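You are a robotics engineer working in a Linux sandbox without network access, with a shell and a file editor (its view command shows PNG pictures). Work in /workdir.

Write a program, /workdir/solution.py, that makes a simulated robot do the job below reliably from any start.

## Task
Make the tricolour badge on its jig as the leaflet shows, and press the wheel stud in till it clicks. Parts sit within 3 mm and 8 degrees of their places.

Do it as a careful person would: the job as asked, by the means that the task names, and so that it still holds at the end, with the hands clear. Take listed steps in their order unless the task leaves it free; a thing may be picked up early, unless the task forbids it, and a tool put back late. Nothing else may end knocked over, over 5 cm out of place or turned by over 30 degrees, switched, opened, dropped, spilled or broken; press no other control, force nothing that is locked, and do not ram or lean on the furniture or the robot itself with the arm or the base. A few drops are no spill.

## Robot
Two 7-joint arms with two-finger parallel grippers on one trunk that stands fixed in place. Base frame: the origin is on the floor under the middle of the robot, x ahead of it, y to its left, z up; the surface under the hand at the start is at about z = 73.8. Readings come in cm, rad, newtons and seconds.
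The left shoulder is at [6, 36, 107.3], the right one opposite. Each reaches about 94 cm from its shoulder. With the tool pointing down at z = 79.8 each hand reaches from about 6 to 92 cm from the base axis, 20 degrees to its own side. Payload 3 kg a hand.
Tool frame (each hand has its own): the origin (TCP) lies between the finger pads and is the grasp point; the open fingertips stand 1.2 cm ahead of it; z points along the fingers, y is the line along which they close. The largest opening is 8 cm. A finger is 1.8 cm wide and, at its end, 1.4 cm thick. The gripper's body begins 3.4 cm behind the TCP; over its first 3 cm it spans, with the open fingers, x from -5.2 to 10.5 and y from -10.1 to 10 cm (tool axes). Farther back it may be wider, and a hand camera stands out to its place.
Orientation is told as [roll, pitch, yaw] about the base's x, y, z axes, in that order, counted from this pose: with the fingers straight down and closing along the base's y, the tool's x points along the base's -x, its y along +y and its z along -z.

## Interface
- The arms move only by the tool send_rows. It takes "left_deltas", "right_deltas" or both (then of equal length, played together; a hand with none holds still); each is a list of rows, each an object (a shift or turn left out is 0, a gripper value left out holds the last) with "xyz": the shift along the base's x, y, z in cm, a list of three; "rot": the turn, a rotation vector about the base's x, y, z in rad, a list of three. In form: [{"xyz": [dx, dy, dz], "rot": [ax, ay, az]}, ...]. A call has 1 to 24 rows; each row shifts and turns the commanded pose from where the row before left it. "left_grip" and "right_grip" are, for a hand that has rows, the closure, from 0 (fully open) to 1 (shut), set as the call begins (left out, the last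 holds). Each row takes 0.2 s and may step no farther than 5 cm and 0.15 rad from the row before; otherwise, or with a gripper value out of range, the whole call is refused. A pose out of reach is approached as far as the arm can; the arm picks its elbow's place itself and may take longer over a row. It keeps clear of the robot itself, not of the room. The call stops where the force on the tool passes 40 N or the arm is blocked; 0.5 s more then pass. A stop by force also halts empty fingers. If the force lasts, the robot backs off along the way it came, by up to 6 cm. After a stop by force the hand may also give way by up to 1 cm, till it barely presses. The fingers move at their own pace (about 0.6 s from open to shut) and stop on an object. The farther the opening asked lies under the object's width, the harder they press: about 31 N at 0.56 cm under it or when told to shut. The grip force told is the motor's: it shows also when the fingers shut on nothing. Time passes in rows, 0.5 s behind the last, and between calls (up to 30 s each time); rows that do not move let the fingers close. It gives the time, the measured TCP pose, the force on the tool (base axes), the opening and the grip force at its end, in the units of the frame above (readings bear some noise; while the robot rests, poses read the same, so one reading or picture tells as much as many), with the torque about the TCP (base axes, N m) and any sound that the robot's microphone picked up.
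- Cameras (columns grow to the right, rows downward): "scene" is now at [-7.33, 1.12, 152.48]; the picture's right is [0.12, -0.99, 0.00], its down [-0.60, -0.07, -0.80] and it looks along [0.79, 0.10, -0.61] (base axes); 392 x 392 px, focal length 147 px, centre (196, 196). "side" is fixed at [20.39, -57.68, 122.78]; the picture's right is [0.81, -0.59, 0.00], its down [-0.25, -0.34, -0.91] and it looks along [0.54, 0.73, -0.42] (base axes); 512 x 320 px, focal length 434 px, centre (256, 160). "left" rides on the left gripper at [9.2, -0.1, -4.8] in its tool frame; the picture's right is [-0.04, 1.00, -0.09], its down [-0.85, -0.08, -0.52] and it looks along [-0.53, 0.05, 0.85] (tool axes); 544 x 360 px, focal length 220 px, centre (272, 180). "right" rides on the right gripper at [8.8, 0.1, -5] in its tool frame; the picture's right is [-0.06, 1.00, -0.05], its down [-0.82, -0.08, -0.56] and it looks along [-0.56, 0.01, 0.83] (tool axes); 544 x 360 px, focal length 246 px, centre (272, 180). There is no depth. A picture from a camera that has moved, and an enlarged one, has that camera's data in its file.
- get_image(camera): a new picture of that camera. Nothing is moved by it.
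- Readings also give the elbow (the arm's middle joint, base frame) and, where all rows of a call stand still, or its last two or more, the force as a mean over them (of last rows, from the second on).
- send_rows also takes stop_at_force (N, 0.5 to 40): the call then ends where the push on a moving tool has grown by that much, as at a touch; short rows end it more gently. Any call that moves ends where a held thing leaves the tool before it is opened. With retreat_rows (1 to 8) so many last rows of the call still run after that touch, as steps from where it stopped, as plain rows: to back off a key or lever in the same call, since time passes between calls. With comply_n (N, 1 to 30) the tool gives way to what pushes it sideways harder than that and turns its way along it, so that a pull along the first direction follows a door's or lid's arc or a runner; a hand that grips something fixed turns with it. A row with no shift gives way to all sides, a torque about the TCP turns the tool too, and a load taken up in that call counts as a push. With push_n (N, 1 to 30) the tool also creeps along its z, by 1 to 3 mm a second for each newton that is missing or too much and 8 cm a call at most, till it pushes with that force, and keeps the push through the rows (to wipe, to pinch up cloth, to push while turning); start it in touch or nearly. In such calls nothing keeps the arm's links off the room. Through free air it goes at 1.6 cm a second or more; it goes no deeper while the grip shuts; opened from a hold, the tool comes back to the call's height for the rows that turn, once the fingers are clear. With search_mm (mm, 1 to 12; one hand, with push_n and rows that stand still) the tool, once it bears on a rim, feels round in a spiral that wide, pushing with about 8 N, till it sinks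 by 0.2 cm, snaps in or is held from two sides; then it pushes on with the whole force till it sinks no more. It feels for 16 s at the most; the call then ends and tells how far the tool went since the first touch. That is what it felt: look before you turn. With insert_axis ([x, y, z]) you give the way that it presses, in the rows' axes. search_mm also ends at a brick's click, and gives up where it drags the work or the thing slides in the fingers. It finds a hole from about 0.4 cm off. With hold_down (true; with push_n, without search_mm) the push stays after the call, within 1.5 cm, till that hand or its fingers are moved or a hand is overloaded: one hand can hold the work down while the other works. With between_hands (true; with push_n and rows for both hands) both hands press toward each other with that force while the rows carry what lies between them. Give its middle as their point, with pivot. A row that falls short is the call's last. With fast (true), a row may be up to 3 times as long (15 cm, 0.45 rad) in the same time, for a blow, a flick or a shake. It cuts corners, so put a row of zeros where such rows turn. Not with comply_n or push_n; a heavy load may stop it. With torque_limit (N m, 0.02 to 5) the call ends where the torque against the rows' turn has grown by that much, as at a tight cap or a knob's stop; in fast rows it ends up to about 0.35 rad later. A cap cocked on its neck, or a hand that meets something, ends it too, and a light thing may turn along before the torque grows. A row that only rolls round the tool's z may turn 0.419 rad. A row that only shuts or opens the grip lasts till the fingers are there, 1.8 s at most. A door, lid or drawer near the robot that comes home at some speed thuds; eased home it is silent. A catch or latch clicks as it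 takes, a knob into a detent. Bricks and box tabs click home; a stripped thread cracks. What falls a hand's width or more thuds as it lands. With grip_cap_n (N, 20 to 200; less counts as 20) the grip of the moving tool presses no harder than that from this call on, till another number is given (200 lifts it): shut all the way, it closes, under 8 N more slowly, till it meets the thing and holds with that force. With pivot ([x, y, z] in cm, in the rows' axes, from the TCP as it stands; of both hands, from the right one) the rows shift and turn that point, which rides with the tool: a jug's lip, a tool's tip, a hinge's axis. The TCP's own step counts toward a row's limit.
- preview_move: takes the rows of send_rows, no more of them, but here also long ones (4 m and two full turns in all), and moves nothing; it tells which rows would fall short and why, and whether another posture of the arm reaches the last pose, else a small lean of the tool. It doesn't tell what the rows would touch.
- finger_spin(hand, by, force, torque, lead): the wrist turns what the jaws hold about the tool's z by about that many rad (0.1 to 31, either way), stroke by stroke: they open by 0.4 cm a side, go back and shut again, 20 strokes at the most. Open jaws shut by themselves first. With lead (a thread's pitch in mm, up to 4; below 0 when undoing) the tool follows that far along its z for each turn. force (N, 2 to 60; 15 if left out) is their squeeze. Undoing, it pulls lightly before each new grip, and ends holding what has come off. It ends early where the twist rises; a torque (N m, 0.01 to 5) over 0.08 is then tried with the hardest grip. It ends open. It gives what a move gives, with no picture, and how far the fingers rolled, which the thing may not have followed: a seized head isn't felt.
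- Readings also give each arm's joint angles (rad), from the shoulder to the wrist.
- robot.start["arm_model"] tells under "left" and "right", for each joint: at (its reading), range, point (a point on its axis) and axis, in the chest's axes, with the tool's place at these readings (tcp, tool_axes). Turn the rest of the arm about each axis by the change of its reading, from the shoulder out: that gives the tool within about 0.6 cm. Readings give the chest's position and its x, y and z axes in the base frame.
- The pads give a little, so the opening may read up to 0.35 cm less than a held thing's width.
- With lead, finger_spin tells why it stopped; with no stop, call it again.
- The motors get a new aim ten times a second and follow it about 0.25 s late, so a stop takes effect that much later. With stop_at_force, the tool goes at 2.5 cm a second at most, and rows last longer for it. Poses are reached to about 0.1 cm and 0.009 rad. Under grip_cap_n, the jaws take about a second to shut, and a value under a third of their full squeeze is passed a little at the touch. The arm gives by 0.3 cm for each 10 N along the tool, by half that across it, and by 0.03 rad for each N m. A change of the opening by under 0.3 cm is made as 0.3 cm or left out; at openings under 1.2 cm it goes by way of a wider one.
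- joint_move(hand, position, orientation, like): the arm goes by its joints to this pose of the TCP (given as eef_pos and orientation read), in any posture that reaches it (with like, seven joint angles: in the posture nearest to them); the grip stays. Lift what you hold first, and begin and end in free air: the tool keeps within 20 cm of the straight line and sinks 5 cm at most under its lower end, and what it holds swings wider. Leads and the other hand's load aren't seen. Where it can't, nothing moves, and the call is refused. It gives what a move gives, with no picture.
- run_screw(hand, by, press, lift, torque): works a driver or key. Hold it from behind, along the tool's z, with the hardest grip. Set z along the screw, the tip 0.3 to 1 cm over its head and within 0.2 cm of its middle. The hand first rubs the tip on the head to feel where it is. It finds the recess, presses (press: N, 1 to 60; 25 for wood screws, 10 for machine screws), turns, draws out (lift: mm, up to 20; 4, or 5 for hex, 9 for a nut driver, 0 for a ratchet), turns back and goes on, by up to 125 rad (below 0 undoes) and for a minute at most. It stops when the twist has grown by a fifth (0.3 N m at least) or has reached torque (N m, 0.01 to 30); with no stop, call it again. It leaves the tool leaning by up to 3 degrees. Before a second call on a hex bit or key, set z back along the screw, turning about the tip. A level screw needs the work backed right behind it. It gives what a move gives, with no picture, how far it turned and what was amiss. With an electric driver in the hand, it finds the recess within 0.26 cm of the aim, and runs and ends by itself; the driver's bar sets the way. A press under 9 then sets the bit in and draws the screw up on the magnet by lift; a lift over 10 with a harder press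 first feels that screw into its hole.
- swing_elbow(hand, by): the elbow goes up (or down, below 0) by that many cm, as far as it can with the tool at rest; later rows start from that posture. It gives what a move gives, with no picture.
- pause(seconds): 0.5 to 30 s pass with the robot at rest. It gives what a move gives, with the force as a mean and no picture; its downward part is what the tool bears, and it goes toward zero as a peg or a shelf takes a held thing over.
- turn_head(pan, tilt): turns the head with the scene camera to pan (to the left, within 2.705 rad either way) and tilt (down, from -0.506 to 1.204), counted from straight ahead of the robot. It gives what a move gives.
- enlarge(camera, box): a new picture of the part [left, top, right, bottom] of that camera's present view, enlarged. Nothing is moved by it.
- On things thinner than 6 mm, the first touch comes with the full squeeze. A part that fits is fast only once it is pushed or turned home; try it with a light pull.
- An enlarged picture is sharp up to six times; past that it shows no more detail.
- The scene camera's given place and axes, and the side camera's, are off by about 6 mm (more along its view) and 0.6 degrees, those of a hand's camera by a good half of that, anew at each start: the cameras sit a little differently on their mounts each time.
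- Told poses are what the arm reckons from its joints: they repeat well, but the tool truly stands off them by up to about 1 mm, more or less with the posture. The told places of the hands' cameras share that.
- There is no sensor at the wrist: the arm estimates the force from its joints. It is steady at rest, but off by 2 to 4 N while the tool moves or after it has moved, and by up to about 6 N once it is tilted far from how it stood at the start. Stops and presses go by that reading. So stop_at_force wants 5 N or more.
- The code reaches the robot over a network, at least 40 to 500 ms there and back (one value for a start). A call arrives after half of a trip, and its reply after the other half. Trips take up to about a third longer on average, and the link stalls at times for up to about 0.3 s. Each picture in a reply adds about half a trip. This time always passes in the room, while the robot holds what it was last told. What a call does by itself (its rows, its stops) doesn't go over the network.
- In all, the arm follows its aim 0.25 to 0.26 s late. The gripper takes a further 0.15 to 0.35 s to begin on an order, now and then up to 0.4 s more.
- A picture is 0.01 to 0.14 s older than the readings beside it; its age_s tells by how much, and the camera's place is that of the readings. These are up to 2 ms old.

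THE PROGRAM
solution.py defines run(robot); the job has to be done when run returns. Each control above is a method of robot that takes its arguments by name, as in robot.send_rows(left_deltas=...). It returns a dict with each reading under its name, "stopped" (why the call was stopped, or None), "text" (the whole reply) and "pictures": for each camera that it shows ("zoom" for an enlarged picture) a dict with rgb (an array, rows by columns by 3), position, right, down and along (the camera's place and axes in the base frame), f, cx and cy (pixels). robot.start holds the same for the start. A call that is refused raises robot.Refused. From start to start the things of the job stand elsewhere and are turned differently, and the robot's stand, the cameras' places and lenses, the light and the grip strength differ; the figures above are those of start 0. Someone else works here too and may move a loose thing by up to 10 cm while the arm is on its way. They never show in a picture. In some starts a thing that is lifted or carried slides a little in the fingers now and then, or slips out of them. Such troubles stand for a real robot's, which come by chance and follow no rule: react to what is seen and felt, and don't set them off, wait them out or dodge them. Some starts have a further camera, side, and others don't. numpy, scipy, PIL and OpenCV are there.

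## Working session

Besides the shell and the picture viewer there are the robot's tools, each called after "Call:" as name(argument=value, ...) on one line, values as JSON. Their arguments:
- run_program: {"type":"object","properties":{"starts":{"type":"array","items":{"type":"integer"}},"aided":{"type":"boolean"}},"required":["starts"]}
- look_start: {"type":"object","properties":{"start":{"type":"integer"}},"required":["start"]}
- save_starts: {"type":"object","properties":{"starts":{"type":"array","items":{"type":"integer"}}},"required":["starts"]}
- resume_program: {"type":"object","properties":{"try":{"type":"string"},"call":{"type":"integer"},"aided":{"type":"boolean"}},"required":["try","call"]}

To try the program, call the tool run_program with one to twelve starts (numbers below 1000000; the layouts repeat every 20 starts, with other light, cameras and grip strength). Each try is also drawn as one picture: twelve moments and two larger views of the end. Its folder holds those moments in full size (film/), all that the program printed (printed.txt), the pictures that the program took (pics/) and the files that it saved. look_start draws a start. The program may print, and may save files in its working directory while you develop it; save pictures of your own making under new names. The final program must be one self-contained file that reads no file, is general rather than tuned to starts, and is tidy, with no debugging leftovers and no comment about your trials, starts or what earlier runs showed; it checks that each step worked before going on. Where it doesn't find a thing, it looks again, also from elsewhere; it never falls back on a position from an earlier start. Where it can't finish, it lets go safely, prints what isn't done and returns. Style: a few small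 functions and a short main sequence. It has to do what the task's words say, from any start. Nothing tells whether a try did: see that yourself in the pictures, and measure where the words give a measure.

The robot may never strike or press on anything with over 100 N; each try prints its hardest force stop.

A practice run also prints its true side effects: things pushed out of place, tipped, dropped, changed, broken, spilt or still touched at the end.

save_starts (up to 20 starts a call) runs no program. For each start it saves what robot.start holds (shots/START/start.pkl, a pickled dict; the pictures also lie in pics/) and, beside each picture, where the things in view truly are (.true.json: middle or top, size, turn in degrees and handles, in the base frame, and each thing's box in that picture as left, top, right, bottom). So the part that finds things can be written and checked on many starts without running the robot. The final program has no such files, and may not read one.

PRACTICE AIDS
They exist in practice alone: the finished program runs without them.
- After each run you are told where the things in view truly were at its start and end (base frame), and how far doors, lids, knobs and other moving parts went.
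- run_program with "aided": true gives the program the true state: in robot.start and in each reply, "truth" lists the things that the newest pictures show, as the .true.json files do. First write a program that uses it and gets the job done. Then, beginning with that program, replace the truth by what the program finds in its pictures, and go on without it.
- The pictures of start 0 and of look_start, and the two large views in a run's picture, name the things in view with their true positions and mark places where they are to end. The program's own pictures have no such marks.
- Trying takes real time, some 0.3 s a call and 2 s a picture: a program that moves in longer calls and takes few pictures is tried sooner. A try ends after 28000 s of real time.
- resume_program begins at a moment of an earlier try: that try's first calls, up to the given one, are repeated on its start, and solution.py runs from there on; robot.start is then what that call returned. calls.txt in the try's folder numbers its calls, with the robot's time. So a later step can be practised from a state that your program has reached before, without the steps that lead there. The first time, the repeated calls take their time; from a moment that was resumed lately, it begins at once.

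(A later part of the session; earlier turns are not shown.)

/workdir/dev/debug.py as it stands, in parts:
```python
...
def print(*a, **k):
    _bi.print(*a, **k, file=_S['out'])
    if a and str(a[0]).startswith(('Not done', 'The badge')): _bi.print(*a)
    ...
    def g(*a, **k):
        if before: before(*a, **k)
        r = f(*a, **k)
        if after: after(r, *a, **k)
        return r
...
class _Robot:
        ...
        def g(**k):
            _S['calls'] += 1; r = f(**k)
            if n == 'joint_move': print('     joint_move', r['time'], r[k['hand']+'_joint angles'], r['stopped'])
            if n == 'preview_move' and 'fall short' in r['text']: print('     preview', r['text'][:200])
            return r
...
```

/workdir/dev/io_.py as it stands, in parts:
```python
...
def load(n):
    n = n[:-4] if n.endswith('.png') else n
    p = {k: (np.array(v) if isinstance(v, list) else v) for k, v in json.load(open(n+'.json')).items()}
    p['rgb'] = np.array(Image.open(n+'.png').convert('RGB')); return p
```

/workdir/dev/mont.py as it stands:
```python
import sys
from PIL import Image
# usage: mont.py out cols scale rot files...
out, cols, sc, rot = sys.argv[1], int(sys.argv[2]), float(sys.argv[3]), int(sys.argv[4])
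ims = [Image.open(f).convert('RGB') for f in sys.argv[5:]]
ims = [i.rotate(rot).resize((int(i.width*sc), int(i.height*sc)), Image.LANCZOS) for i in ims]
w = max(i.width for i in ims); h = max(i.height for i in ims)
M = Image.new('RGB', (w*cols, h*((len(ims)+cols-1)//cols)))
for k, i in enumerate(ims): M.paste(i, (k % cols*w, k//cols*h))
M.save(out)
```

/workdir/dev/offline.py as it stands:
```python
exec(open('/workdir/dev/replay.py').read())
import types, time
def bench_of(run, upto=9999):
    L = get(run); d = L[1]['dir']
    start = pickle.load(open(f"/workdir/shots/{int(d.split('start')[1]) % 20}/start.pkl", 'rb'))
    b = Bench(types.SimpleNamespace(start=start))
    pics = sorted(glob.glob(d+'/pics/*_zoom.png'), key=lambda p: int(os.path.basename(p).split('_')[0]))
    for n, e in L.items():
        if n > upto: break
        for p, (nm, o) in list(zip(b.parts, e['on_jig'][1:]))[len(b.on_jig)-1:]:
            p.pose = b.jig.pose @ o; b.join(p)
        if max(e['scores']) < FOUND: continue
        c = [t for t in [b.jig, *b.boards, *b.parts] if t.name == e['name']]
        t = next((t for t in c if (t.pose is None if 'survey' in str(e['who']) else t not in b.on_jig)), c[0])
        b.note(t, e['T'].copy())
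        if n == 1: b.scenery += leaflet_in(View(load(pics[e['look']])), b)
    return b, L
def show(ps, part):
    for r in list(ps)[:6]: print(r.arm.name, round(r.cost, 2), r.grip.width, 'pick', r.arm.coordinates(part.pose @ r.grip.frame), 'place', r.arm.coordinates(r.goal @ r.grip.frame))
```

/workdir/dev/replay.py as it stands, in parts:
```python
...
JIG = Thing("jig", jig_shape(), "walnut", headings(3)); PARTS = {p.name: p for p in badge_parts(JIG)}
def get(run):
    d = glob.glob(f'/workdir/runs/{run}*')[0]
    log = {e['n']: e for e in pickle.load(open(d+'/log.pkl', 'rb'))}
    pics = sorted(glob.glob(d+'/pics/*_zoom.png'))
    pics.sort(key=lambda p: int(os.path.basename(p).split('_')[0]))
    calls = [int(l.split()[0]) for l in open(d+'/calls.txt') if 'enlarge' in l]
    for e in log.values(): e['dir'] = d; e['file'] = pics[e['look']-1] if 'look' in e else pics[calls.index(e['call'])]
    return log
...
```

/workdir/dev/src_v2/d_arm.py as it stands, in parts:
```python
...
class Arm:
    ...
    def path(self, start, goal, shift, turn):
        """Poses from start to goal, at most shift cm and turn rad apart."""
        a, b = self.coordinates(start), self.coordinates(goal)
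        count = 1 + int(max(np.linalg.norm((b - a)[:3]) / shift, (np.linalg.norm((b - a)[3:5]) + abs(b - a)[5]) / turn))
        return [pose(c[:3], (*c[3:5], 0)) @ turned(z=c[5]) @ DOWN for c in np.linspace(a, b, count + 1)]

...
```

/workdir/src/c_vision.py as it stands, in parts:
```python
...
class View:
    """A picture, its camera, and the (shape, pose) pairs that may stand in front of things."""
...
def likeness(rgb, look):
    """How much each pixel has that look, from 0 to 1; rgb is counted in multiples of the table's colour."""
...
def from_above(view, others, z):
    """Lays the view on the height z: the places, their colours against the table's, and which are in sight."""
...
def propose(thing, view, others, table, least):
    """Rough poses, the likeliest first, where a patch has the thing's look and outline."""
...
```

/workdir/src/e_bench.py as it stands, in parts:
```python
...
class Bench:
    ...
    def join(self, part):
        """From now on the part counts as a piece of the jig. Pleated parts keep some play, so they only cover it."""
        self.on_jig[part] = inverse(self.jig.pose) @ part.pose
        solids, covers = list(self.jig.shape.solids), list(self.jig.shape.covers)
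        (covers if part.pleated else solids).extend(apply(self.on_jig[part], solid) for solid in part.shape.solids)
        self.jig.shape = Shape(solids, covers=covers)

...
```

Call:
run_program(starts=[28,31,33,34,35,36])

```text
start 28: the program ran to its end; ended at 566 s after 319 calls; force stops 0; side effects: none; picture: runs/017_start28/film.png
truly, at the start (base frame, cm): badge back middle [83.3, 22.0, 75.7], turned 93.0 degrees; badge tail middle [63.9, 27.1, 76.9], turned -102.0 degrees; badge tail middle [65.8, 36.2, 76.9], turned -106.0 degrees; badge tail middle [65.2, 31.3, 76.9], turned -98.0 degrees; pleated fan middle [65.6, -5.4, 77.1], turned -105.0 degrees; pleated fan middle [72.1, -7.1, 77.1], turned -105.0 degrees; pleated fan middle [78.7, -8.9, 77.1], turned -105.0 degrees; large rosette middle [61.0, -12.4, 76.6], turned -110.0 degrees; small rosette middle [72.1, -19.1, 76.6], turned -37.0 degrees; wheel stud middle [86.5, -6.6, 75.8], turned -110.0 degrees; rosette board middle [71.1, -11.8, 76.8], turned -105.0 degrees; tail board middle [69.0, 30.3, 75.9], turned -104.0 degrees; badge jig middle [73.4, 10.1, 77.1], turned -105.0 degrees; white t-shirt middle [77.7, -45.4, 78.8], its own corners (two of the hem, then the upper outer ends) [[77.4, -39.2, 75.5], [78.1, -45.5, 75.5], [68.4, -49.7, 75.5], [85.2, -40.2, 75.5]], the middle of its top edge [77.7, -54.5, 75.7], 19% lying open; laundry tray middle [77.1, -45.3, 77.7], turned -88.0 degrees
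truly, at the end (base frame, cm): badge back middle [77.8, 8.8, 78.8], turned -105.0 degrees; badge tail middle [72.0, 13.6, 78.9], turned -120.0 degrees; badge tail middle [70.5, 10.9, 78.9], turned -106.0 degrees; badge tail middle [70.4, 7.7, 78.9], turned -91.0 degrees; pleated fan middle [80.8, 8.1, 79.5], turned -104.0 degrees; pleated fan middle [77.9, 11.0, 79.5], turned 14.0 degrees; pleated fan middle [76.7, 7.0, 79.5], turned 135.0 degrees; large rosette middle [78.5, 8.6, 79.9], turned -105.0 degrees; small rosette middle [78.5, 8.6, 80.6], turned -3.0 degrees; wheel stud middle [78.5, 8.6, 80.4], turned -143.0 degrees; tail board middle [69.0, 30.3, 75.9], turned -104.0 degrees; white t-shirt middle [77.7, -45.4, 78.8], its own corners (two of the hem, then the upper outer ends) [[77.4, -39.2, 75.5], [78.1, -45.5, 75.5], [68.4, -49.7, 75.5], [85.2, -40.2, 75.5]], the middle of its top edge [77.7, -54.5, 75.7], 19% lying open
The badge is made and its stud has clicked in.

start 31: the program ran to its end; ended at 711 s after 440 calls; force stops 0; side effects: none; picture: runs/017_start31/film.png
truly, at the start (base frame, cm): badge back middle [82.8, 26.5, 75.3], turned 174.0 degrees; badge tail middle [65.6, 19.8, 76.1], turned 84.0 degrees; badge tail middle [65.3, 24.6, 76.1], turned -92.0 degrees; badge tail middle [65.2, 29.6, 76.1], turned -107.0 degrees; pleated fan middle [62.4, -8.3, 76.3], turned -69.0 degrees; pleated fan middle [69.2, -8.1, 76.3], turned -63.0 degrees; pleated fan middle [76.0, -8.0, 76.3], turned -89.0 degrees; large rosette middle [57.4, -23.5, 74.9], turned 167.0 degrees; small rosette middle [73.5, -18.7, 75.7], turned -45.0 degrees; wheel stud middle [79.3, -15.2, 76.2], turned -14.0 degrees; rosette board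 middle [69.4, -12.9, 76.0], turned -89.0 degrees; tail board middle [70.0, 24.7, 75.0], turned -88.0 degrees; badge jig middle [68.4, 5.7, 76.3], turned -94.0 degrees; white t-shirt middle [69.8, -50.6, 78.0], its own corners (two of the hem, then the upper outer ends) [[70.2, -44.4, 74.6], [70.2, -50.8, 74.6], [60.1, -53.9, 74.6], [77.9, -46.3, 74.6]], the middle of its top edge [68.8, -59.6, 74.8], 19% lying open; laundry tray middle [69.2, -50.5, 76.9], turned -94.0 degrees
truly, at the end (base frame, cm): badge back middle [73.0, 5.3, 77.9], turned -94.0 degrees; badge tail middle [66.3, 8.9, 78.0], turned -108.0 degrees; badge tail middle [65.5, 5.9, 78.0], turned -94.0 degrees; badge tail middle [65.9, 2.8, 78.0], turned -80.0 degrees; pleated fan middle [72.5, 7.4, 78.7], turned 26.0 degrees; pleated fan middle [76.0, 5.2, 78.7], turned -93.0 degrees; pleated fan middle [72.3, 3.3, 78.7], turned 146.0 degrees; large rosette middle [73.6, 5.3, 79.1], turned 163.0 degrees; small rosette middle [73.6, 5.3, 79.8], turned -35.0 degrees; wheel stud middle [73.6, 5.3, 79.5], turned -62.0 degrees; white t-shirt middle [69.8, -50.6, 78.0], its own corners (two of the hem, then the upper outer ends) [[70.2, -44.4, 74.6], [70.2, -50.8, 74.6], [60.1, -53.9, 74.6], [77.9, -46.3, 74.6]], the middle of its top edge [68.8, -59.6, 74.8], 19% lying open; laundry tray middle [69.2, -50.5, 76.9], turned -94.0 degrees; tail board middle [69.9, 24.7, 75.0], turned -88.0 degrees
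The badge is made and its stud has clicked in.

start 33: the program ran to its end; ended at 833 s after 369 calls; force stops 0; side effects: none; picture: runs/017_start33/film.png
truly, at the start (base frame, cm): badge back middle [72.6, 35.2, 75.1], turned -167.0 degrees; badge tail middle [63.8, 30.1, 75.8], turned 108.0 degrees; badge tail middle [65.1, 20.9, 75.8], turned -81.0 degrees; badge tail middle [64.8, 25.6, 75.8], turned -69.0 degrees; pleated fan middle [61.6, -6.0, 76.0], turned -91.0 degrees; pleated fan middle [68.4, -6.1, 76.0], turned -75.0 degrees; pleated fan middle [75.1, -6.1, 76.0], turned -20.0 degrees; large rosette middle [58.3, -14.6, 75.5], turned 114.0 degrees; small rosette middle [72.7, -19.0, 75.3], turned -51.0 degrees; wheel stud middle [80.7, -17.8, 75.0], turned 64.0 degrees; rosette board middle [68.5, -10.9, 75.7], turned -91.0 degrees; tail board middle [68.6, 26.4, 74.7], turned -81.0 degrees; badge jig middle [70.1, 8.5, 76.0], turned -87.0 degrees
truly, at the end (base frame, cm): badge back middle [74.7, 8.7, 77.6], turned -87.0 degrees; badge tail middle [67.6, 11.4, 77.7], turned -101.0 degrees; badge tail middle [67.2, 8.3, 77.7], turned -87.0 degrees; badge tail middle [68.0, 5.3, 77.7], turned -73.0 degrees; pleated fan middle [74.3, 6.6, 78.4], turned 153.0 degrees; pleated fan middle [77.7, 8.8, 78.4], turned -86.0 degrees; pleated fan middle [74.0, 10.7, 78.4], turned 34.0 degrees; large rosette middle [75.4, 8.7, 78.8], turned 134.0 degrees; small rosette middle [75.4, 8.7, 79.5], turned -66.0 degrees; wheel stud middle [75.4, 8.7, 79.3], turned 163.0 degrees; white t-shirt middle [74.1, -48.2, 77.7], its own corners (two of the hem, then the upper outer ends) [[74.1, -42.0, 74.4], [74.5, -48.4, 74.4],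 [64.6, -52.1, 74.3], [81.9, -43.5, 74.3]], the middle of its top edge [73.7, -57.3, 74.6], 19% lying open; tail board middle [68.6, 26.4, 74.7], turned -81.0 degrees; laundry tray middle [73.5, -48.1, 76.6], turned -91.0 degrees
The badge is made and its stud has clicked in.

start 34: the program ran to its end; ended at 1218 s after 638 calls; force stops 0; side effects: none; picture: runs/017_start34/film.png
truly, at the start (base frame, cm): badge back middle [74.0, 10.6, 75.6], turned 91.0 degrees; badge tail middle [60.8, 12.7, 76.0], turned 71.0 degrees; badge tail middle [62.1, 22.0, 76.0], turned -115.0 degrees; badge tail middle [62.1, 17.0, 76.0], turned -99.0 degrees; pleated fan middle [58.0, -20.4, 76.2], turned -73.0 degrees; pleated fan middle [64.5, -18.3, 76.2], turned -73.0 degrees; pleated fan middle [71.0, -16.3, 76.2], turned -73.0 degrees; large rosette middle [55.4, -27.5, 75.3], turned 68.0 degrees; small rosette middle [69.6, -29.3, 75.7], turned 158.0 degrees; wheel stud middle [53.7, -20.4, 76.1], turned -162.0 degrees; tail board middle [65.9, 17.0, 74.9], turned -94.0 degrees; badge jig middle [66.9, -1.0, 76.2], turned -91.0 degrees; rosette board middle [66.1, -22.9, 75.9], turned -73.0 degrees; flag middle [75.7, 52.0, 75.9], its own corners [[72.7, 44.4, 74.5], [69.8, 54.1, 74.1], [70.3, 60.6, 74.1], [85.2, 48.5, 74.2]], 36% lying open
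truly, at the end (base frame, cm): badge back middle [71.6, -1.1, 77.9], turned -91.0 degrees; badge tail middle [64.7, 2.0, 77.9], turned -104.0 degrees; badge tail middle [64.1, -1.0, 77.9], turned -90.0 degrees; badge tail middle [63.8, -4.2, 78.0], turned -76.0 degrees; pleated fan middle [71.0, 1.0, 78.6], turned 29.0 degrees; pleated fan middle [74.6, -1.1, 78.6], turned -91.0 degrees; pleated fan middle [70.9, -3.1, 78.6], turned 148.0 degrees; large rosette middle [72.2, -1.1, 79.0], turned 154.0 degrees; small rosette middle [72.2, -1.1, 79.7], turned -75.0 degrees; wheel stud middle [72.2, -1.1, 79.5], turned -167.0 degrees; rosette board middle [58.7, -17.4, 75.9], turned -90.0 degrees; white t-shirt middle [71.4, -57.2, 77.9], its own corners (two of the hem, then the upper outer ends) [[71.4, -51.0, 74.6], [71.8, -57.3, 74.6], [61.9, -61.0, 74.6], [79.2, -52.4, 74.6]], the middle of its top edge [71.0, -66.3, 74.8], 19% lying open
The badge is made and its stud has clicked in.

start 35: the program ran to its end; ended at 785 s after 440 calls; force stops 0; side effects: none; picture: runs/017_start35/film.png
truly, at the start (base frame, cm): badge back middle [83.1, 20.4, 75.5], turned 154.0 degrees; badge tail middle [66.3, 27.3, 76.7], turned 70.0 degrees; badge tail middle [64.2, 22.3, 76.7], turned -104.0 degrees; badge tail middle [68.5, 31.7, 76.7], turned -108.0 degrees; pleated fan middle [64.6, -11.4, 76.9], turned -96.0 degrees; pleated fan middle [71.4, -12.2, 76.9], turned -96.0 degrees; pleated fan middle [78.2, -12.9, 76.9], turned -83.0 degrees; large rosette middle [64.3, -21.0, 76.8], turned -170.0 degrees; small rosette middle [74.4, -15.8, 76.3], turned 124.0 degrees; wheel stud middle [62.3, -24.7, 76.0], turned 180.0 degrees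; tail board middle [70.4, 25.2, 75.7], turned -113.0 degrees; rosette board middle [71.0, -17.0, 76.6], turned -97.0 degrees; badge jig middle [72.1, 3.7, 76.9], turned -96.0 degrees; flag middle [79.9, 58.3, 76.6], its own corners [[76.9, 50.8, 75.3], [74.1, 60.5, 74.9], [74.7, 67.0, 74.9], [89.4, 54.7, 75.0]], 36% lying open; white t-shirt middle [74.1, -50.9, 78.7], its own corners (two of the hem, then the upper outer ends) [[74.2, -44.6, 75.3], [74.5, -51.0, 75.3], [64.6, -54.5, 75.3], [82.0, -46.2, 75.3]], the middle of its top edge [73.6, -59.9, 75.5], 19% lying open; laundry tray middle [73.5, -50.7, 77.5], turned -91.0 degrees
truly, at the end (base frame, cm): badge back middle [76.6, 3.2, 78.6], turned -96.0 degrees; badge tail middle [70.1, 7.0, 78.7], turned -111.0 degrees; badge tail middle [69.1, 4.0, 78.7], turned -96.0 degrees; badge tail middle [69.5, 0.9, 78.7], turned -82.0 degrees; pleated fan middle [76.2, 5.3, 79.3], turned 23.0 degrees; pleated fan middle [75.8, 1.1, 79.3], turned 144.0 degrees; pleated fan middle [79.6, 2.9, 79.3], turned -96.0 degrees; large rosette middle [77.2, 3.0, 79.8], turned -174.0 degrees; small rosette middle [77.2, 3.1, 80.5], turned 119.0 degrees; wheel stud middle [77.3, 3.1, 80.2], turned -112.0 degrees; white t-shirt middle [74.1, -50.9, 78.7], its own corners (two of the hem, then the upper outer ends) [[74.2, -44.6, 75.3], [74.5, -51.0, 75.3], [64.6, -54.5, 75.3], [82.0, -46.2, 75.3]], the middle of its top edge [73.6, -59.9, 75.5], 19% lying open; tail board middle [70.4, 25.2, 75.7], turned -113.0 degrees; laundry tray middle [73.5, -50.7, 77.5], turned -91.0 degrees
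The badge is made and its stud has clicked in.

start 36: the program ran to its end; ended at 428 s after 297 calls; force stops 0; side effects: none; picture: runs/017_start36/film.png
truly, at the start (base frame, cm): badge back middle [64.8, 25.7, 76.4], turned 153.0 degrees; badge tail middle [53.3, 21.2, 76.7], turned -107.0 degrees; badge tail middle [53.0, 17.0, 76.7], turned -88.0 degrees; badge tail middle [53.5, 26.1, 76.7], turned 82.0 degrees; pleated fan middle [52.8, -13.2, 76.9], turned -94.0 degrees; pleated fan middle [59.6, -13.6, 76.9], turned -96.0 degrees; pleated fan middle [66.4, -14.1, 76.9], turned -94.0 degrees; large rosette middle [53.0, -22.9, 76.8], turned -92.0 degrees; small rosette middle [60.6, -23.3, 76.8], turned -94.0 degrees; wheel stud middle [71.7, -21.5, 75.6], turned -94.0 degrees; tail board middle [57.7, 21.1, 75.7], turned -96.0 degrees; rosette board middle [59.5, -18.4, 76.6], turned -94.0 degrees; badge jig middle [62.7, 1.5, 76.9], turned -94.0 degrees; badge leaflet middle [85.8, 7.6, 88.1], turned -91.0 degrees; white t-shirt middle [67.4, -54.5, 78.7], its own corners (two of the hem, then the upper outer ends) [[67.2, -48.3, 75.3], [67.8, -54.6, 75.3], [58.2, -58.8, 75.3], [75.0, -49.4, 75.3]], the middle of its top edge [67.4, -63.6, 75.5], 19% lying open
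truly, at the end (base frame, cm): badge back middle [67.3, 1.2, 78.6], turned -94.0 degrees; badge tail middle [60.6, 4.7, 78.7], turned -108.0 degrees; badge tail middle [59.8, 1.7, 78.7], turned -94.0 degrees; badge tail middle [60.2, -1.4, 78.7], turned -80.0 degrees; pleated fan middle [66.9, 3.3, 79.3], turned 28.0 degrees; pleated fan middle [70.3, 1.0, 79.3], turned -93.0 degrees; pleated fan middle [66.6, -0.9, 79.3], turned 147.0 degrees; large rosette middle [67.9, 1.1, 79.8], turned -93.0 degrees; small rosette middle [67.9, 1.1, 80.5], turned -93.0 degrees; wheel stud middle [67.9, 1.1, 80.2], turned -85.0 degrees; tail board middle [57.7, 21.1, 75.7], turned -96.0 degrees; white t-shirt middle [67.4, -54.5, 78.7], its own corners (two of the hem, then the upper outer ends) [[67.2, -48.3, 75.3], [67.8, -54.6, 75.3], [58.2, -58.8, 75.3], [75.0, -49.4, 75.3]], the middle of its top edge [67.4, -63.6, 75.5], 19% lying open; flag middle [66.7, 54.7, 76.6], its own corners [[64.1, 47.1, 75.3], [60.7, 56.6, 74.9], [61.0, 63.1, 74.9], [76.4, 51.7, 75.0]], 36% lying open; rosette board middle [59.6, -18.5, 76.6], turned -93.0 degrees; laundry tray middle [66.9, -54.5, 77.5], turned -88.0 degrees
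The badge is made and its stud has clicked in.
```

```bash
cd /workdir && python dev/brief.py 017 'NONE|NOTSEAT|!!|i\(.*i\(|real|Error|stop|j\.3|PRESS|DRAG|OVERT|none'
```

```text
== 017_start28
 cal0.41 cal0.44 #3NONE(jig 0.35) #4:0.61
PLAN none back
[161] fan left c2.07 #65:0.69 i(.19,.03,.05|1,-0|j.38) S(.09,.05,.05|0,1|j.43) OK
[225] small rosette right c2.68 #92:0.63 #99:0.44 i(-.02,.14,.43|1,-0|j.62h.52) i(-.02,.12,.18|0,0|j.64h.54) S(-.28,-.09,.07|0,-4|j.58h.63) OK
PLAN none wheel stud
[278] wheel stud left c2.46 #116:0.66 i(-.33,-.34,2.09|0,-0|j.44h.48) S(.05,-.03,.17|0,0|j.57h.51) OK [315]F [-8.3, 5.2, 16.6]['heard: snap'] PRESS True
real 668 cpu 79
== 017_start31
PLAN none back
[32] back left c3.88 #15:0.63 !! the fingers didn't get it #16:0.66 #17:0.52
PLAN none orange tail
[120] orange tail left c0.75 #45:0.66 [128]the held thing left the tool; the commanded pose i !! the held thing left the tool; the commanded pose i #46:0.54 jm #47:0.64
[271] wheel stud right c3.40 #106:0.75 [277]stop !! the fingers met something #107:0.51 #108:0.77
[397] wheel stud right c8.90 #127:0.58 S(-.12,-.03,.24|0,-0|j.6h.54) OK [436]F [-3.7, 2.8, 18.0]['heard: snap'] PRESS True
real 683 cpu 81
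repeats [7]
== 017_start33
PLAN none orange tail
[160] fan left c0.73 #61:0.67 [168]the held thing left the tool; the commanded pose i !! the held thing left the tool; the commanded pose i #62:0.48 jm #63NONE(fan 0.24) #64:0.55
PLAN none wheel stud
[276] wheel stud right c7.69 #107:0.55 [284]the held thing left the tool; the commanded pose i !! the held thing left the tool; the commanded pose i #108:0.5 #109NONE(wheel stud 0.21) #110:0.66
[296] DRAG wheel stud c0 #111NONE(wheel stud 0.2) #112:0.66
[306] DRAG wheel stud c0 #113NONE(wheel stud 0.19) #114:0.65
[316] DRAG wheel stud c0 #115NONE(wheel stud 0.18) #116:0.76
[327] wheel stud right c4.57 #117:0.56 S(-.04,.02,.20|0,-1|j.51h.46) OK [365]F [-9.0, 4.3, 20.0]['heard: snap'] PRESS True
real 899 cpu 190
== 017_start34
[73] white tail left c0.10 #32:0.72 i(-.02,.00,.08|5,0|j.5) S(-.15,.00,.35|2,0|j.53) NOTSEATED
[94] white tail left c5.80 #41:0.8 #47NONE(jig 0.34) i(-.01,-.04,.16|5,-0|j.42) S(-.10,-.04,.33|2,-0|j.48) NOTSEATED jm
[118] white tail right c6.17 #51:0.71 i(.06,.03,.08|5,-0|j.39) S(-.13,.04,.33|2,-0|j.47) NOTSEATED jm
[141] white tail left c8.20 #60:0.79 #66NONE(jig 0.3) i(-.06,-.03,.18|5,0|j.44) S(-.15,.01,.34|2,0|j.51) NOTSEATED
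[164] white tail right c8.57 #70:0.71 #72NONE(jig 0.36) i(.08,.01,.17|5,-0|j.38) S(-.14,.05,.33|3,0|j.45) NOTSEATED jm
[188] white tail left c10.60 #80:0.79 i(.12,.01,.03|5,0|j.34) S(-.14,.01,.36|2,0|j.52) NOTSEATED
[210] white tail right c10.97 #89:0.71 [217]the held thing left the tool; the commanded pose i !! the held thing left the tool; the commanded pose i #90:0.44 #91:0.59 S(-.15,-.07,.32|2,-0|j.44) NOTSEATED
[231] white tail left c13.00 #94:0.79 #100NONE(jig 0.3) i(.02,.05,.34|4,-0|j.45) #105NONE(jig 0.32) i(.08,.02,.41|3,0|j.44) #110NONE(jig 0.27) i(-.02,.06,.13|5,0|j.45) S(-.14,.05,.33|3,0|j.53) NOTSEATED
[270] white tail right c2.00 #114:0.67 !! the fingers didn't get it #115:0.45 #116:0.56 S(.00,-.14,.13|0,-1|j.45) OK
[288] orange tail right c0.80 #119:0.54 i(.05,-.01,.30|4,0|j.37) S(.09,-.04,.04|4,-1|j.38) OK
[310] fan right c0.73 #128:0.63 i(-.04,.08,.06|1,0|j.4) S(.02,.05,-.02|0,0|j.36) OK
[331] fan right c0.92 #137:0.61 #139NONE(jig 0.33) #142NONE(jig 0.29) #143NONE(jig 0.32) !! the jig isn't where it was #144NONE(jig 0.36) #145NONE(jig 0.37) #146NONE(jig 0.11) #147NONE(jig 0.13) #148NONE(jig 0.37) #149NONE(jig 0.13) #150NONE(jig 0.09) jm #151NONE(jig 0.21) #152NONE(jig 0.33) #153NONE(jig 0.36) #154NONE(jig 0.1) 
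PLAN none fan
[408] DRAG fan c0 #166:0.39 jm
[420] fan left c0.67 #167:0.63 [425]stop !! the fingers met something #168:0.39 #169NONE(fan 0.37) #170:0.4
[458] large rosette right c0.31 #180NONE(large rosette 0.13) !! it isn't where it was #181:0.42 #182NONE(large rosette 0.14) #183:0.51
[471] large rosette right c0.32 #184:0.59 #185:0.44 i(.02,.05,.15|0,-0|j.39) S(-.09,.06,.08|0,1|j.44) OK
[492] small rosette right c0.32 #193NONE(small rosette 0.12) !! it isn't where it was #194:0.42 #195NONE(small rosette 0.1) #196:0.55
[505] small rosette right c0.32 #197:0.6 #200NONE(jig 0.32) #201NONE(jig 0.33) !! the jig isn't where it was #202:0.42 #203:0.59
[529] small rosette right c0.31 #204:0.59 #205:0.39 #208:0.38 #211NONE(small rosette 0.33) !! it doesn't show in the fingers #212:0.43 jm #213:0.55
[560] small rosette right c0.35 #214:0.58 #215:0.41 #218:0.43 #221:0.44 i(-.08,-.00,.10|0,0|j.39h.45) S(-.10,-.02,.14|0,0|j.45h.53) OK
[583] wheel stud right c3.78 #227NONE(wheel stud 0.22) !! it isn't where it was #228:0.42 #229NONE(wheel stud 0.26) #230:0.67
[596] wheel stud right c3.24 #231:0.61 S(-.05,-.00,.17|0,-0|j.43h.4) OK [634]F [-3.0, -2.2, 17.9]['heard: snap'] PRESS True
real 1443 cpu 327
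== 017_start35
[86] green tail left c0.61 #38:0.6 i(.05,.00,.33|4,0|j.54) i(.15,.03,.45|2,-0|j.55) i(-.15,-.09,.12|5,-0|j.57) S(-.05,-.07,-.04|0,0|j.56) OK
PLAN none orange tail
[170] orange tail left c0.18 #66:0.54 !! the fingers didn't get it #67:0.57 #68NONE(orange tail 0.15) #69:0.58
[208] fan right c2.26 #79:0.65 i(-.03,.01,.11|0,-0|j.44) S(-.11,.02,.06|0,-0|j.39) OK
[252] fan right c6.05 #97:0.57 [267]stop i(.19,.13,.59|4,1|j.47) [274]stop i(-.02,.07,.58|1,0|j.45) [284]stop [291]stop [302]stop !! it keeps shifting #138:0.6 #139:0.59
[396] wheel stud right c5.27 #172:0.58 S(-.09,-.07,.21|0,0|j.5h.51) OK jm [436]F [-5.4, 3.3, 16.7]['heard: snap'] PRESS True
real 1012 cpu 174
== 017_start36
[169] fan right c1.61 #72:0.62 [184]stop i(-.00,.03,.16|0,0|j.6) S(.05,.11,-.04|0,1|j.54) OK
[211] small rosette right c0.30 #90:0.69 [219]the held thing left the tool; the commanded pose i !! the held thing left the tool; the commanded pose i #91:0.61 #92NONE(small rosette 0.2) #93:0.59
[255] wheel stud right c3.77 #107:0.48 S(-.09,-.00,.20|0,0|j.53h.51) OK jm [293]F [-5.1, 2.4, 16.4]['heard: snap'] PRESS True
real 499 cpu 50
```

```bash
cd /workdir && python dev/brief.py 017_start34 | head -5; sed -n '/#039/,/#041/p' runs/017_start34/log.txt | cut -c1-200; cd runs/017_start34; python ../../dev/mont.py /tmp/m.png 2 0.9 0 o030.jpg o039.jpg o117.jpg o142.jpg
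```

```text
== 017_start34
 cal0.37 cal0.36 #1:0.68 #3:0.4 #4:0.44 #5:0.43
[30] back left c3.69 #14:0.54 i(-.07,.04,.13|1,0|j.52) S(-.02,-.06,.04|1,0|j.69) OK
[52] green tail left c2.58 #23:0.63 i(-.06,.03,.10|5,-0|j.63) S(.07,.04,-.08|3,1|j.6) OK
[73] white tail left c0.10 #32:0.72 i(-.02,.00,.08|5,0|j.5) S(-.15,.00,.35|2,0|j.53) NOTSEATED
  #039 install/on_seat white tail: [0.76] [68.56 -1.16 78.12] tilt 2.4 yaw -0.3 d [-0.11 -0.06  0.36]
  #040 on_seat/check_jig jig: [0.53] [72.15 -1.21 77.57] tilt 0.3 yaw -0.7 d [ 0.04 -0.07  0.01]
     rel [-0.15  0.    0.35] [ 0.96 -2.09  0.45] 
SEAT white tail False [-0.15  0.    0.35] [ 0.96 -2.09  0.45]
PLAN [94] white tail left cost 5.80 grip [-9.    0.    1.23] w 2.0 c 3.30 pick [59.52 -1.13 78.99  0.01 -0.04 -0.01] place [59.84 -1.05 79.83 -0.    0.08 -0.01] real 136
     [96] t=134.1 left 1 rows {'grip_cap_n': 20, 'left_grip': 0.625} -> [59.39 -1.19 84.03] F [-0.5, -0.8, 0.6] gap 3.0  
  #041 move_part/pick white tail: [0.8] [68.62 -1.14 77.89] tilt 0.0 yaw -0.4 d [ 0.07  0.02 -0.24]
```

View /tmp/m.png

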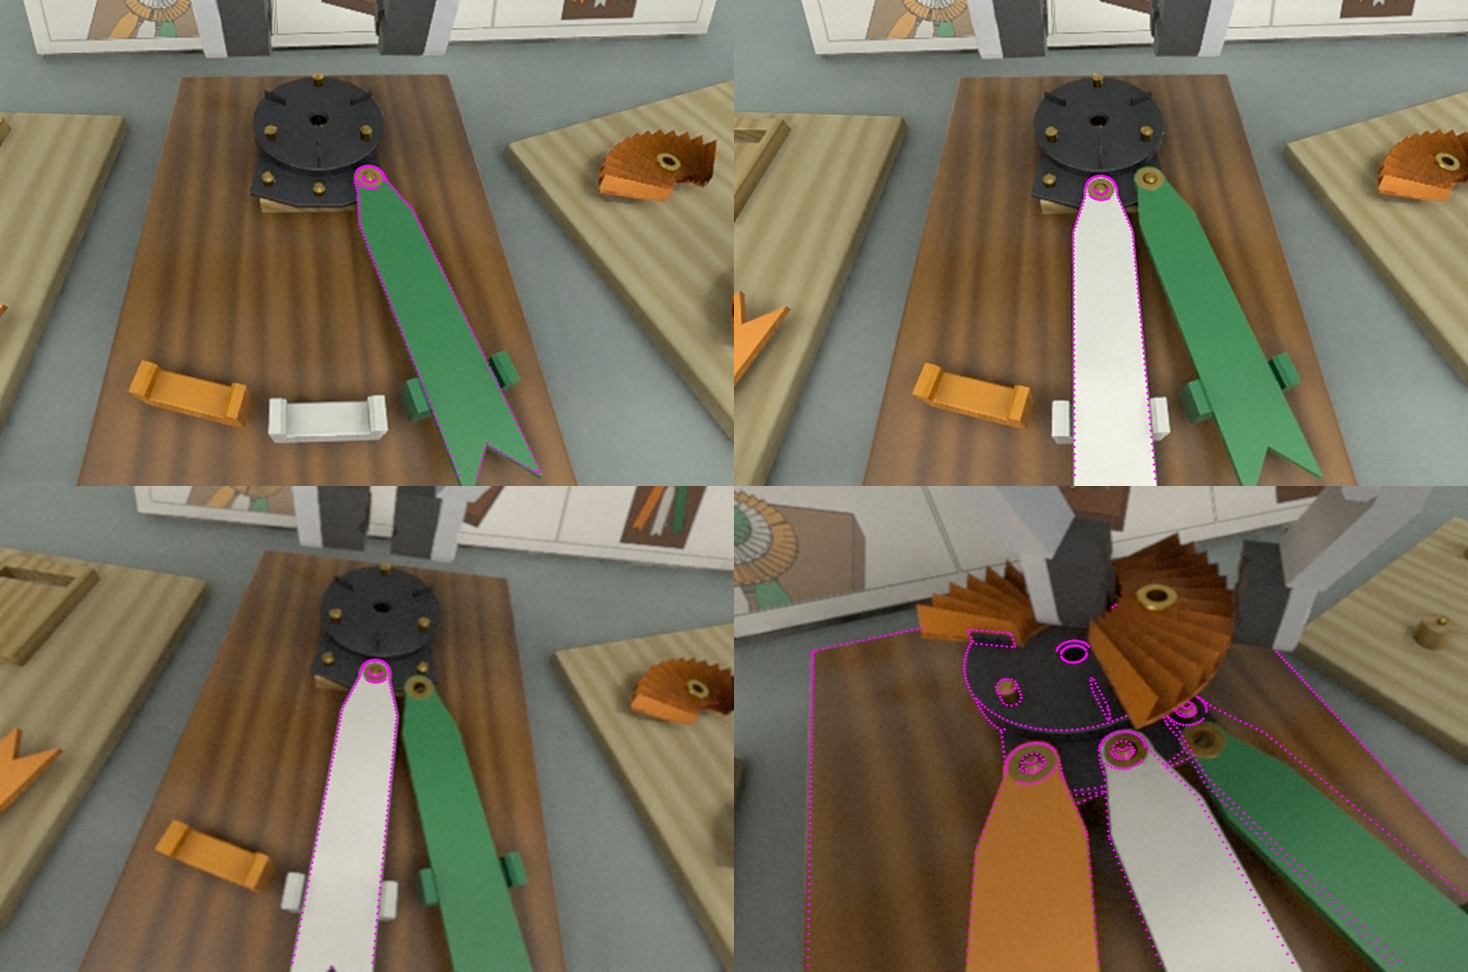

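```bash
cd /workdir && python - <<'E'
import glob,re
for d in sorted(glob.glob('runs/01[2-7]*/log.txt')):
    s=open(d).read()
    cal=re.findall(r'calibrated \w+ (\S+)',s)
    sv=[(m[0][:6],max(map(float,m[1].split())),m[2]) for m in re.findall(r'#\d+ (?:run/survey|survey/\w+) ([a-z ]+): \[([^]]*)\] (NONE)?',s)]
    print(d[5:16],cal,' '.join(f"{n[:3]}{v:.2f}{'N' if k else ''}".replace('0.','.') for n,v,k in sv))
E
grep -E "#(002|003|004|005|006|007|008|009|010|166|170|183|196|230) " runs/017_start34/log.txt | cut -c1-150; sed -n '/PLAN \[210\]/,/#091/p' runs/017_start34/log.txt | cut -c1-210; cd runs/017_start34; python ../../dev/mont.py /tmp/m.png 3 0.6 0 o049.jpg o058.jpg o068.jpg o078.jpg o087.jpg o092.jpg
```

```text
014_start26 ['0.39', '0.4'] ros.68 whi.04N whi.27N whi.09N fan.53 fan.59 fan.64 lar.69 sma.68 whe.66 tai.54 bac.51 gre.69 whi.75 ora.57
014_start28 ['0.43', '0.45'] ros.63 whi.22N whi.16N fan.51 fan.54 fan.53 lar.61 sma.61 whe.54 tai.57 bac.53 gre.69 whi.59 ora.68
014_start29 ['0.43', '0.37'] ros.58 whi.24N fan.53 fan.59 fan.54 lar.65 sma.64 whe.68 tai.53 bac.57 gre.71 whi.64 ora.49
014_start30 ['0.44', '0.42'] ros.60 whi.29N whi.29N whi.26N ora.27N ora.25N fan.52 fan.56 fan.59 lar.62 sma.62 whe.61 tai.58 bac.51 gre.67 whi.64 ora.46
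014_start31 ['0.41', '0.37'] fan.57 fan.54 fan.57 lar.60 sma.63 whe.71 ros.31N tai.56 bac.59 gre.19N gre.53 whi.66 ora.62
014_start32 ['0.35', '0.41'] ros.57 whi.33N whi.21N whi.20N fan.50 fan.52 fan.50 lar.59 sma.55 whe.68 tai.49 bac.48 gre.68 whi.54 ora.64
017_start28 ['0.41', '0.44'] jig.20N jig.22N jig.35N jig.61 ros.62 whi.26N fan.52 fan.54 fan.52 lar.61 sma.60 whe.60 tai.59 bac.54 gre.67 whi.58 ora.66
017_start31 ['0.4', '0.36'] jig.65 fan.56 fan.55 fan.56 lar.61 sma.62 whe.70 ros.32N tai.55 bac.61 gre.23N gre.60 whi.62 ora.59
017_start33 ['0.43', '0.37'] jig.60 ros.54 fan.52 fan.52 fan.59 lar.57 sma.57 whe.64 tai.48 bac.50 gre.64 whi.50 ora.66
017_start34 ['0.37', '0.36'] jig.68 ros.52 fan.40 fan.44 fan.43 lar.51 sma.47 whe.70 tai.47 bac.55 gre.69 whi.53 ora.69
017_start35 ['0.43', '0.37'] jig.20N jig.24N jig.25N jig.21N jig.30N jig.17N jig.30N jig.12N jig.16N jig.21N jig.21N jig.21N jig.16N jig.62 ros.56 whi.16N ora.21N fan.58 fan.57 fan.55 lar.57 sma.59 whe.58 tai.59 bac.49 gre.59 whi.58 ora.60
017_start36 ['0.39', '0.41'] jig.68 ros.54 whi.26N whi.31N fan.56 fan.61 fan.56 lar.57 sma.62 whe.65 tai.60 bac.58 gre.63 whi.65 ora.68
  #002 run/survey rosette board: [0.52] [ 66.12 -22.91  73.98] tilt 0.1 yaw 17.4 d [ 0.37 -0.16  0.22]
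  #003 run/survey fan: [0.4 0.4] [ 62.26 -19.05  75.73] tilt 0.0 yaw 17.5 d [ 0.05  0.07 -0.03]
  #004 run/survey fan: [0.44 0.44] [ 68.79 -17.    75.72] tilt 0.0 yaw 17.5 d [ 0.08  0.11 -0.04]
  #005 run/survey fan: [0.43 0.43] [ 55.73 -21.1   75.76] tilt 0.0 yaw 17.4 d [ 0.03  0.01 -0.  ]
  #006 run/survey large rosette: [0.51] [ 55.4  -27.51  75.28] tilt 24.5 yaw -0.3 d [ 0.15 -0.01 -0.75]
  #007 run/survey small rosette: [0.21 0.47] [ 69.43 -29.24  75.85] tilt 14.9 yaw -4.7 d [-0.07  0.01 -0.19]
  #008 run/survey wheel stud: [0.19 0.7 ] [ 54.48 -20.12  76.2 ] tilt 89.8v yaw -81.0 d [-0.16  0.38  0.09]
  #009 run/survey tail board: [0.47 0.47] [66.17 16.91 73.89] tilt 0.1 yaw -4.1 d [ 0.17 -0.09 -0.22]
  #010 run/survey back: [0.38 0.55] [73.47 10.46 75.42] tilt 7.8 yaw -178.5 d [-0.09  0.16 -0.37]
  #166 move_part/find fan: [0.39 0.39 0.39 0.23] [ 49.39 -13.09  75.73] tilt 0.0 yaw 13.0 d [ 0.73 -0.42 -0.03]
  #170 install/find fan: [0.39 0.39 0.4  0.27] [ 49.37 -13.09  75.74] tilt 0.0 yaw 13.0 d [ 0.16  0.02 -0.01]
  #183 install/find large rosette: [0.28 0.51] [ 46.68 -22.65  74.77] tilt 8.5 yaw 4.3 d [ 0.43  0.35 -1.28]
  #196 install/find small rosette: [0.55] [ 60.17 -24.57  75.75] tilt 15.0 yaw -4.3 d [-0.08  0.18 -0.28]
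  #230 install/find wheel stud: [0.67] [ 48.58 -10.63  76.17] tilt 90.0v yaw -90.0 d [-0.07  0.12  0.04]
PLAN [210] white tail right cost 10.97 grip [-9.    0.    1.23] w 2.0 c 3.30 pick [59.52 -1.08 78.93 -0.   -0.05  3.13] place [59.84 -1.05 79.82 -0.    0.08  3.13] real 344
     [212] t=330.6 right 1 rows {'grip_cap_n': 20, 'right_grip': 0.625} -> [59.4  -1.24 83.81] F [1.2, -1.4, -2.3] gap 3.0  
  #089 move_part/pick white tail: [0.71] [68.77 -1.07 77.91] tilt 0.0 yaw -0.4 d [ 0.2   0.07 -0.2 ]
     [215] t=334.3 right 8 rows {'stop_at_force': 8} -> [59.78 -1.04 79.25] F [2.5, -0.3, -2.1] gap 3.0  
     feel error [ 0.01 -0.03  0.11 -0.11  0.   -0.1 ]
     [216] t=335.9 right 1 rows {'grip_cap_n': 20, 'right_grip': 1.0} -> [59.78 -1.06 79.25] F [1.4, 0.1, -1.9] gap 1.9  
     [217] t=337.0 right 3 rows {} -> [59.76 -1.09 80.16] F [2.3, -0.4, -1.9] gap 1.05 STOP stopped in row 3 (right hand): the held thing left the tool; the commanded pose is now the measured one 
white tail: stopped in row 3 (right hand): the held thing left the tool; the commanded pose is now the measured one; trying again
     [218] t=337.9 right 1 rows {'grip_cap_n': 20, 'right_grip': 1.0} -> [59.75 -1.07 80.18] F [2.2, -0.1, -2.1] gap 0.0  
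     [219] t=338.9 right 1 rows {'grip_cap_n': 20, 'right_grip': 0.925} -> [59.75 -1.07 80.18] F [2.1, -0.4, -1.9] gap 0.6  
  #090 install/find jig: [0.42 0.44] [72.16 -1.15 77.61] tilt 0.1 yaw -0.6 d [0.01 0.04 0.07]
  #091 install/find white tail: [0.59] [68.72 -1.17 77.96] tilt 0.0 yaw -0.7 d [-0.01 -0.08 -0.83]
```

View /tmp/m.png

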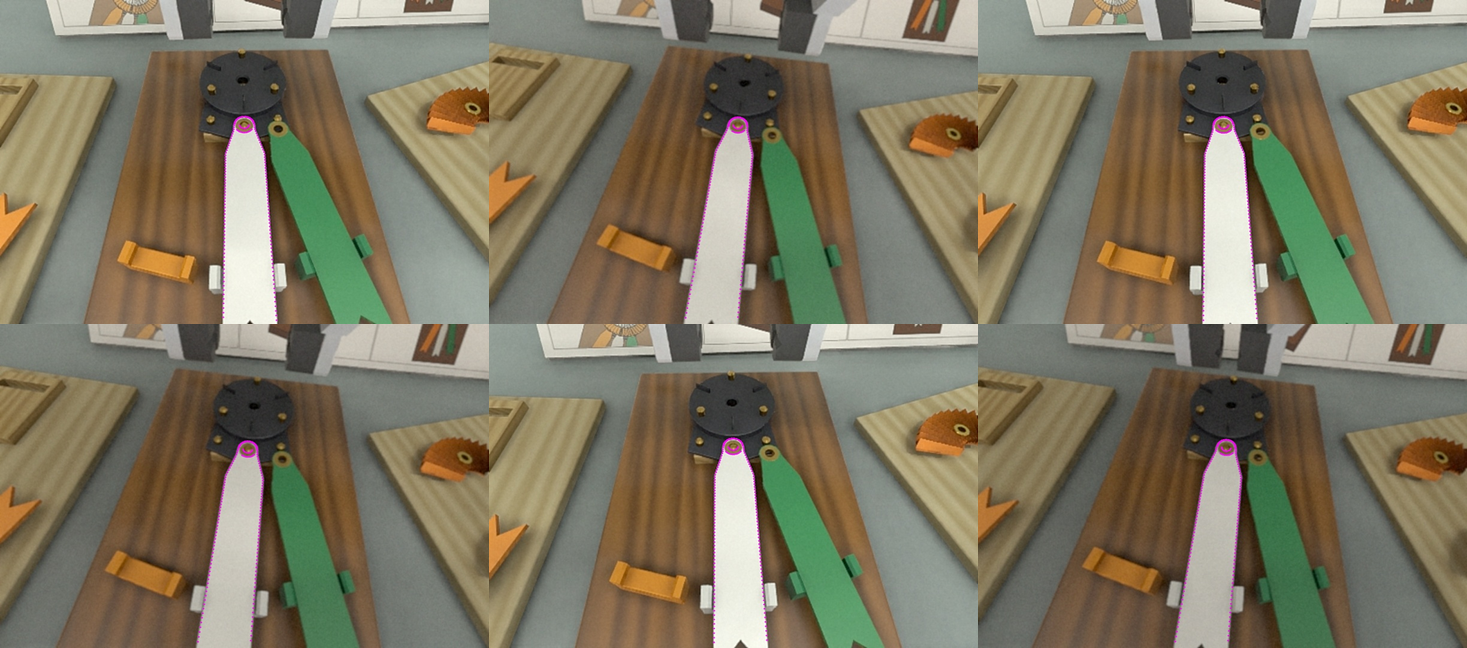

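```bash
cd /workdir && cat > /tmp/t.py <<'E'
exec(open('/workdir/dev/offline.py').read())
rows=[]
for run,n,look in (('017_start28',1,'walnut'),('017_start35',1,'walnut'),('017_start31',2,'wood')):
    L=get(run); e=L[n]
    pics = sorted(glob.glob(e['dir']+'/pics/*_zoom.png'), key=lambda p: int(os.path.basename(p).split('_')[0]))
    v=View(load(pics[e['look']-2])); places,rgb,sight=from_above(v,[],75.8)
    like=likeness(rgb,look)*sight; sl=(slice(120,480),slice(40,280))
    im=np.vstack([np.clip(rgb[sl]*100,0,255), np.dstack([like[sl]*255]*3)]).astype('u1').transpose(1,0,2)[::-1,::-1]
    rows.append(np.hstack([im, cv2.resize(v.rgb.astype('u1'),(360,240))[::-1,::-1]]))
    print(run,[L[k]['guess'][:2,3] for k in (1,2,3)], [g[:2,3] for g in propose(JIG,v,[],73.8,.1)])
cv2.imwrite('/tmp/m.png',np.vstack(rows)[...,::-1])
E
python /tmp/t.py; head -8 runs/017_start35/log.txt | cut -c1-150
```

```text
017_start28 [array([71.84, 16.48]), array([78.02,  9.84]), array([69.02, -6.16])] [array([68.02, 11.84]), array([77.75,  2.66]), array([54.77, 15.34]), array([ 76.84, -10.27]), array([88.08, 12.22]), array([70.41, -6.  ])]
017_start35 [array([68.25, 11.41]), array([75.52,  3.84]), array([ 76.91, -12.  ])] [array([76.16,  3.75]), array([76.25, -2.84]), array([62.91,  4.5 ]), array([75.66, 25.25]), array([ 67.5 , -12.34]), array([85.09,  9.48])]
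017_start31 [array([74.16,  6.25]), array([59.96, -9.11]), array([66.94, -9.19])] [array([73.91,  6.5 ]), array([ 73.16, -11.  ])]
     [1] t=1.0 left 1 rows {'grip_cap_n': 20, 'left_grip': 0.0} -> [ 62.2   31.6  102.05] F [0.3, -0.2, 0.2] gap 8.01  
calibrated left 0.43 [ 0.19  0.05 -0.29]
     [4] t=4.2 right 1 rows {'grip_cap_n': 20, 'right_grip': 0.0} -> [ 54.68 -22.36 104.32] F [0.5, -1.6, -0.6] gap 8.01  
calibrated right 0.37 [-0.12  0.06  0.17]
  #001 survey/find jig: [0.1 0.2] NONE [69.64  1.76 75.94] tilt 0.0 yaw -96.3 d [ 1.39 -9.65 -1.21]
  #002 survey/find jig: [0.14 0.24] NONE [74.42  3.37 78.07] tilt 0.0 yaw 174.1 d [-1.09 -0.47  0.92]
  #003 survey/find jig: [0.13 0.25] NONE [ 71.54 -18.47  79.02] tilt 0.1 yaw -96.0 d [-5.37 -6.47  1.86]
  #004 survey/find jig: [0.09 0.21] NONE [71.37  3.64 78.2 ] tilt 0.0 yaw -6.0 d [ 3.12 -3.27  1.04]
```

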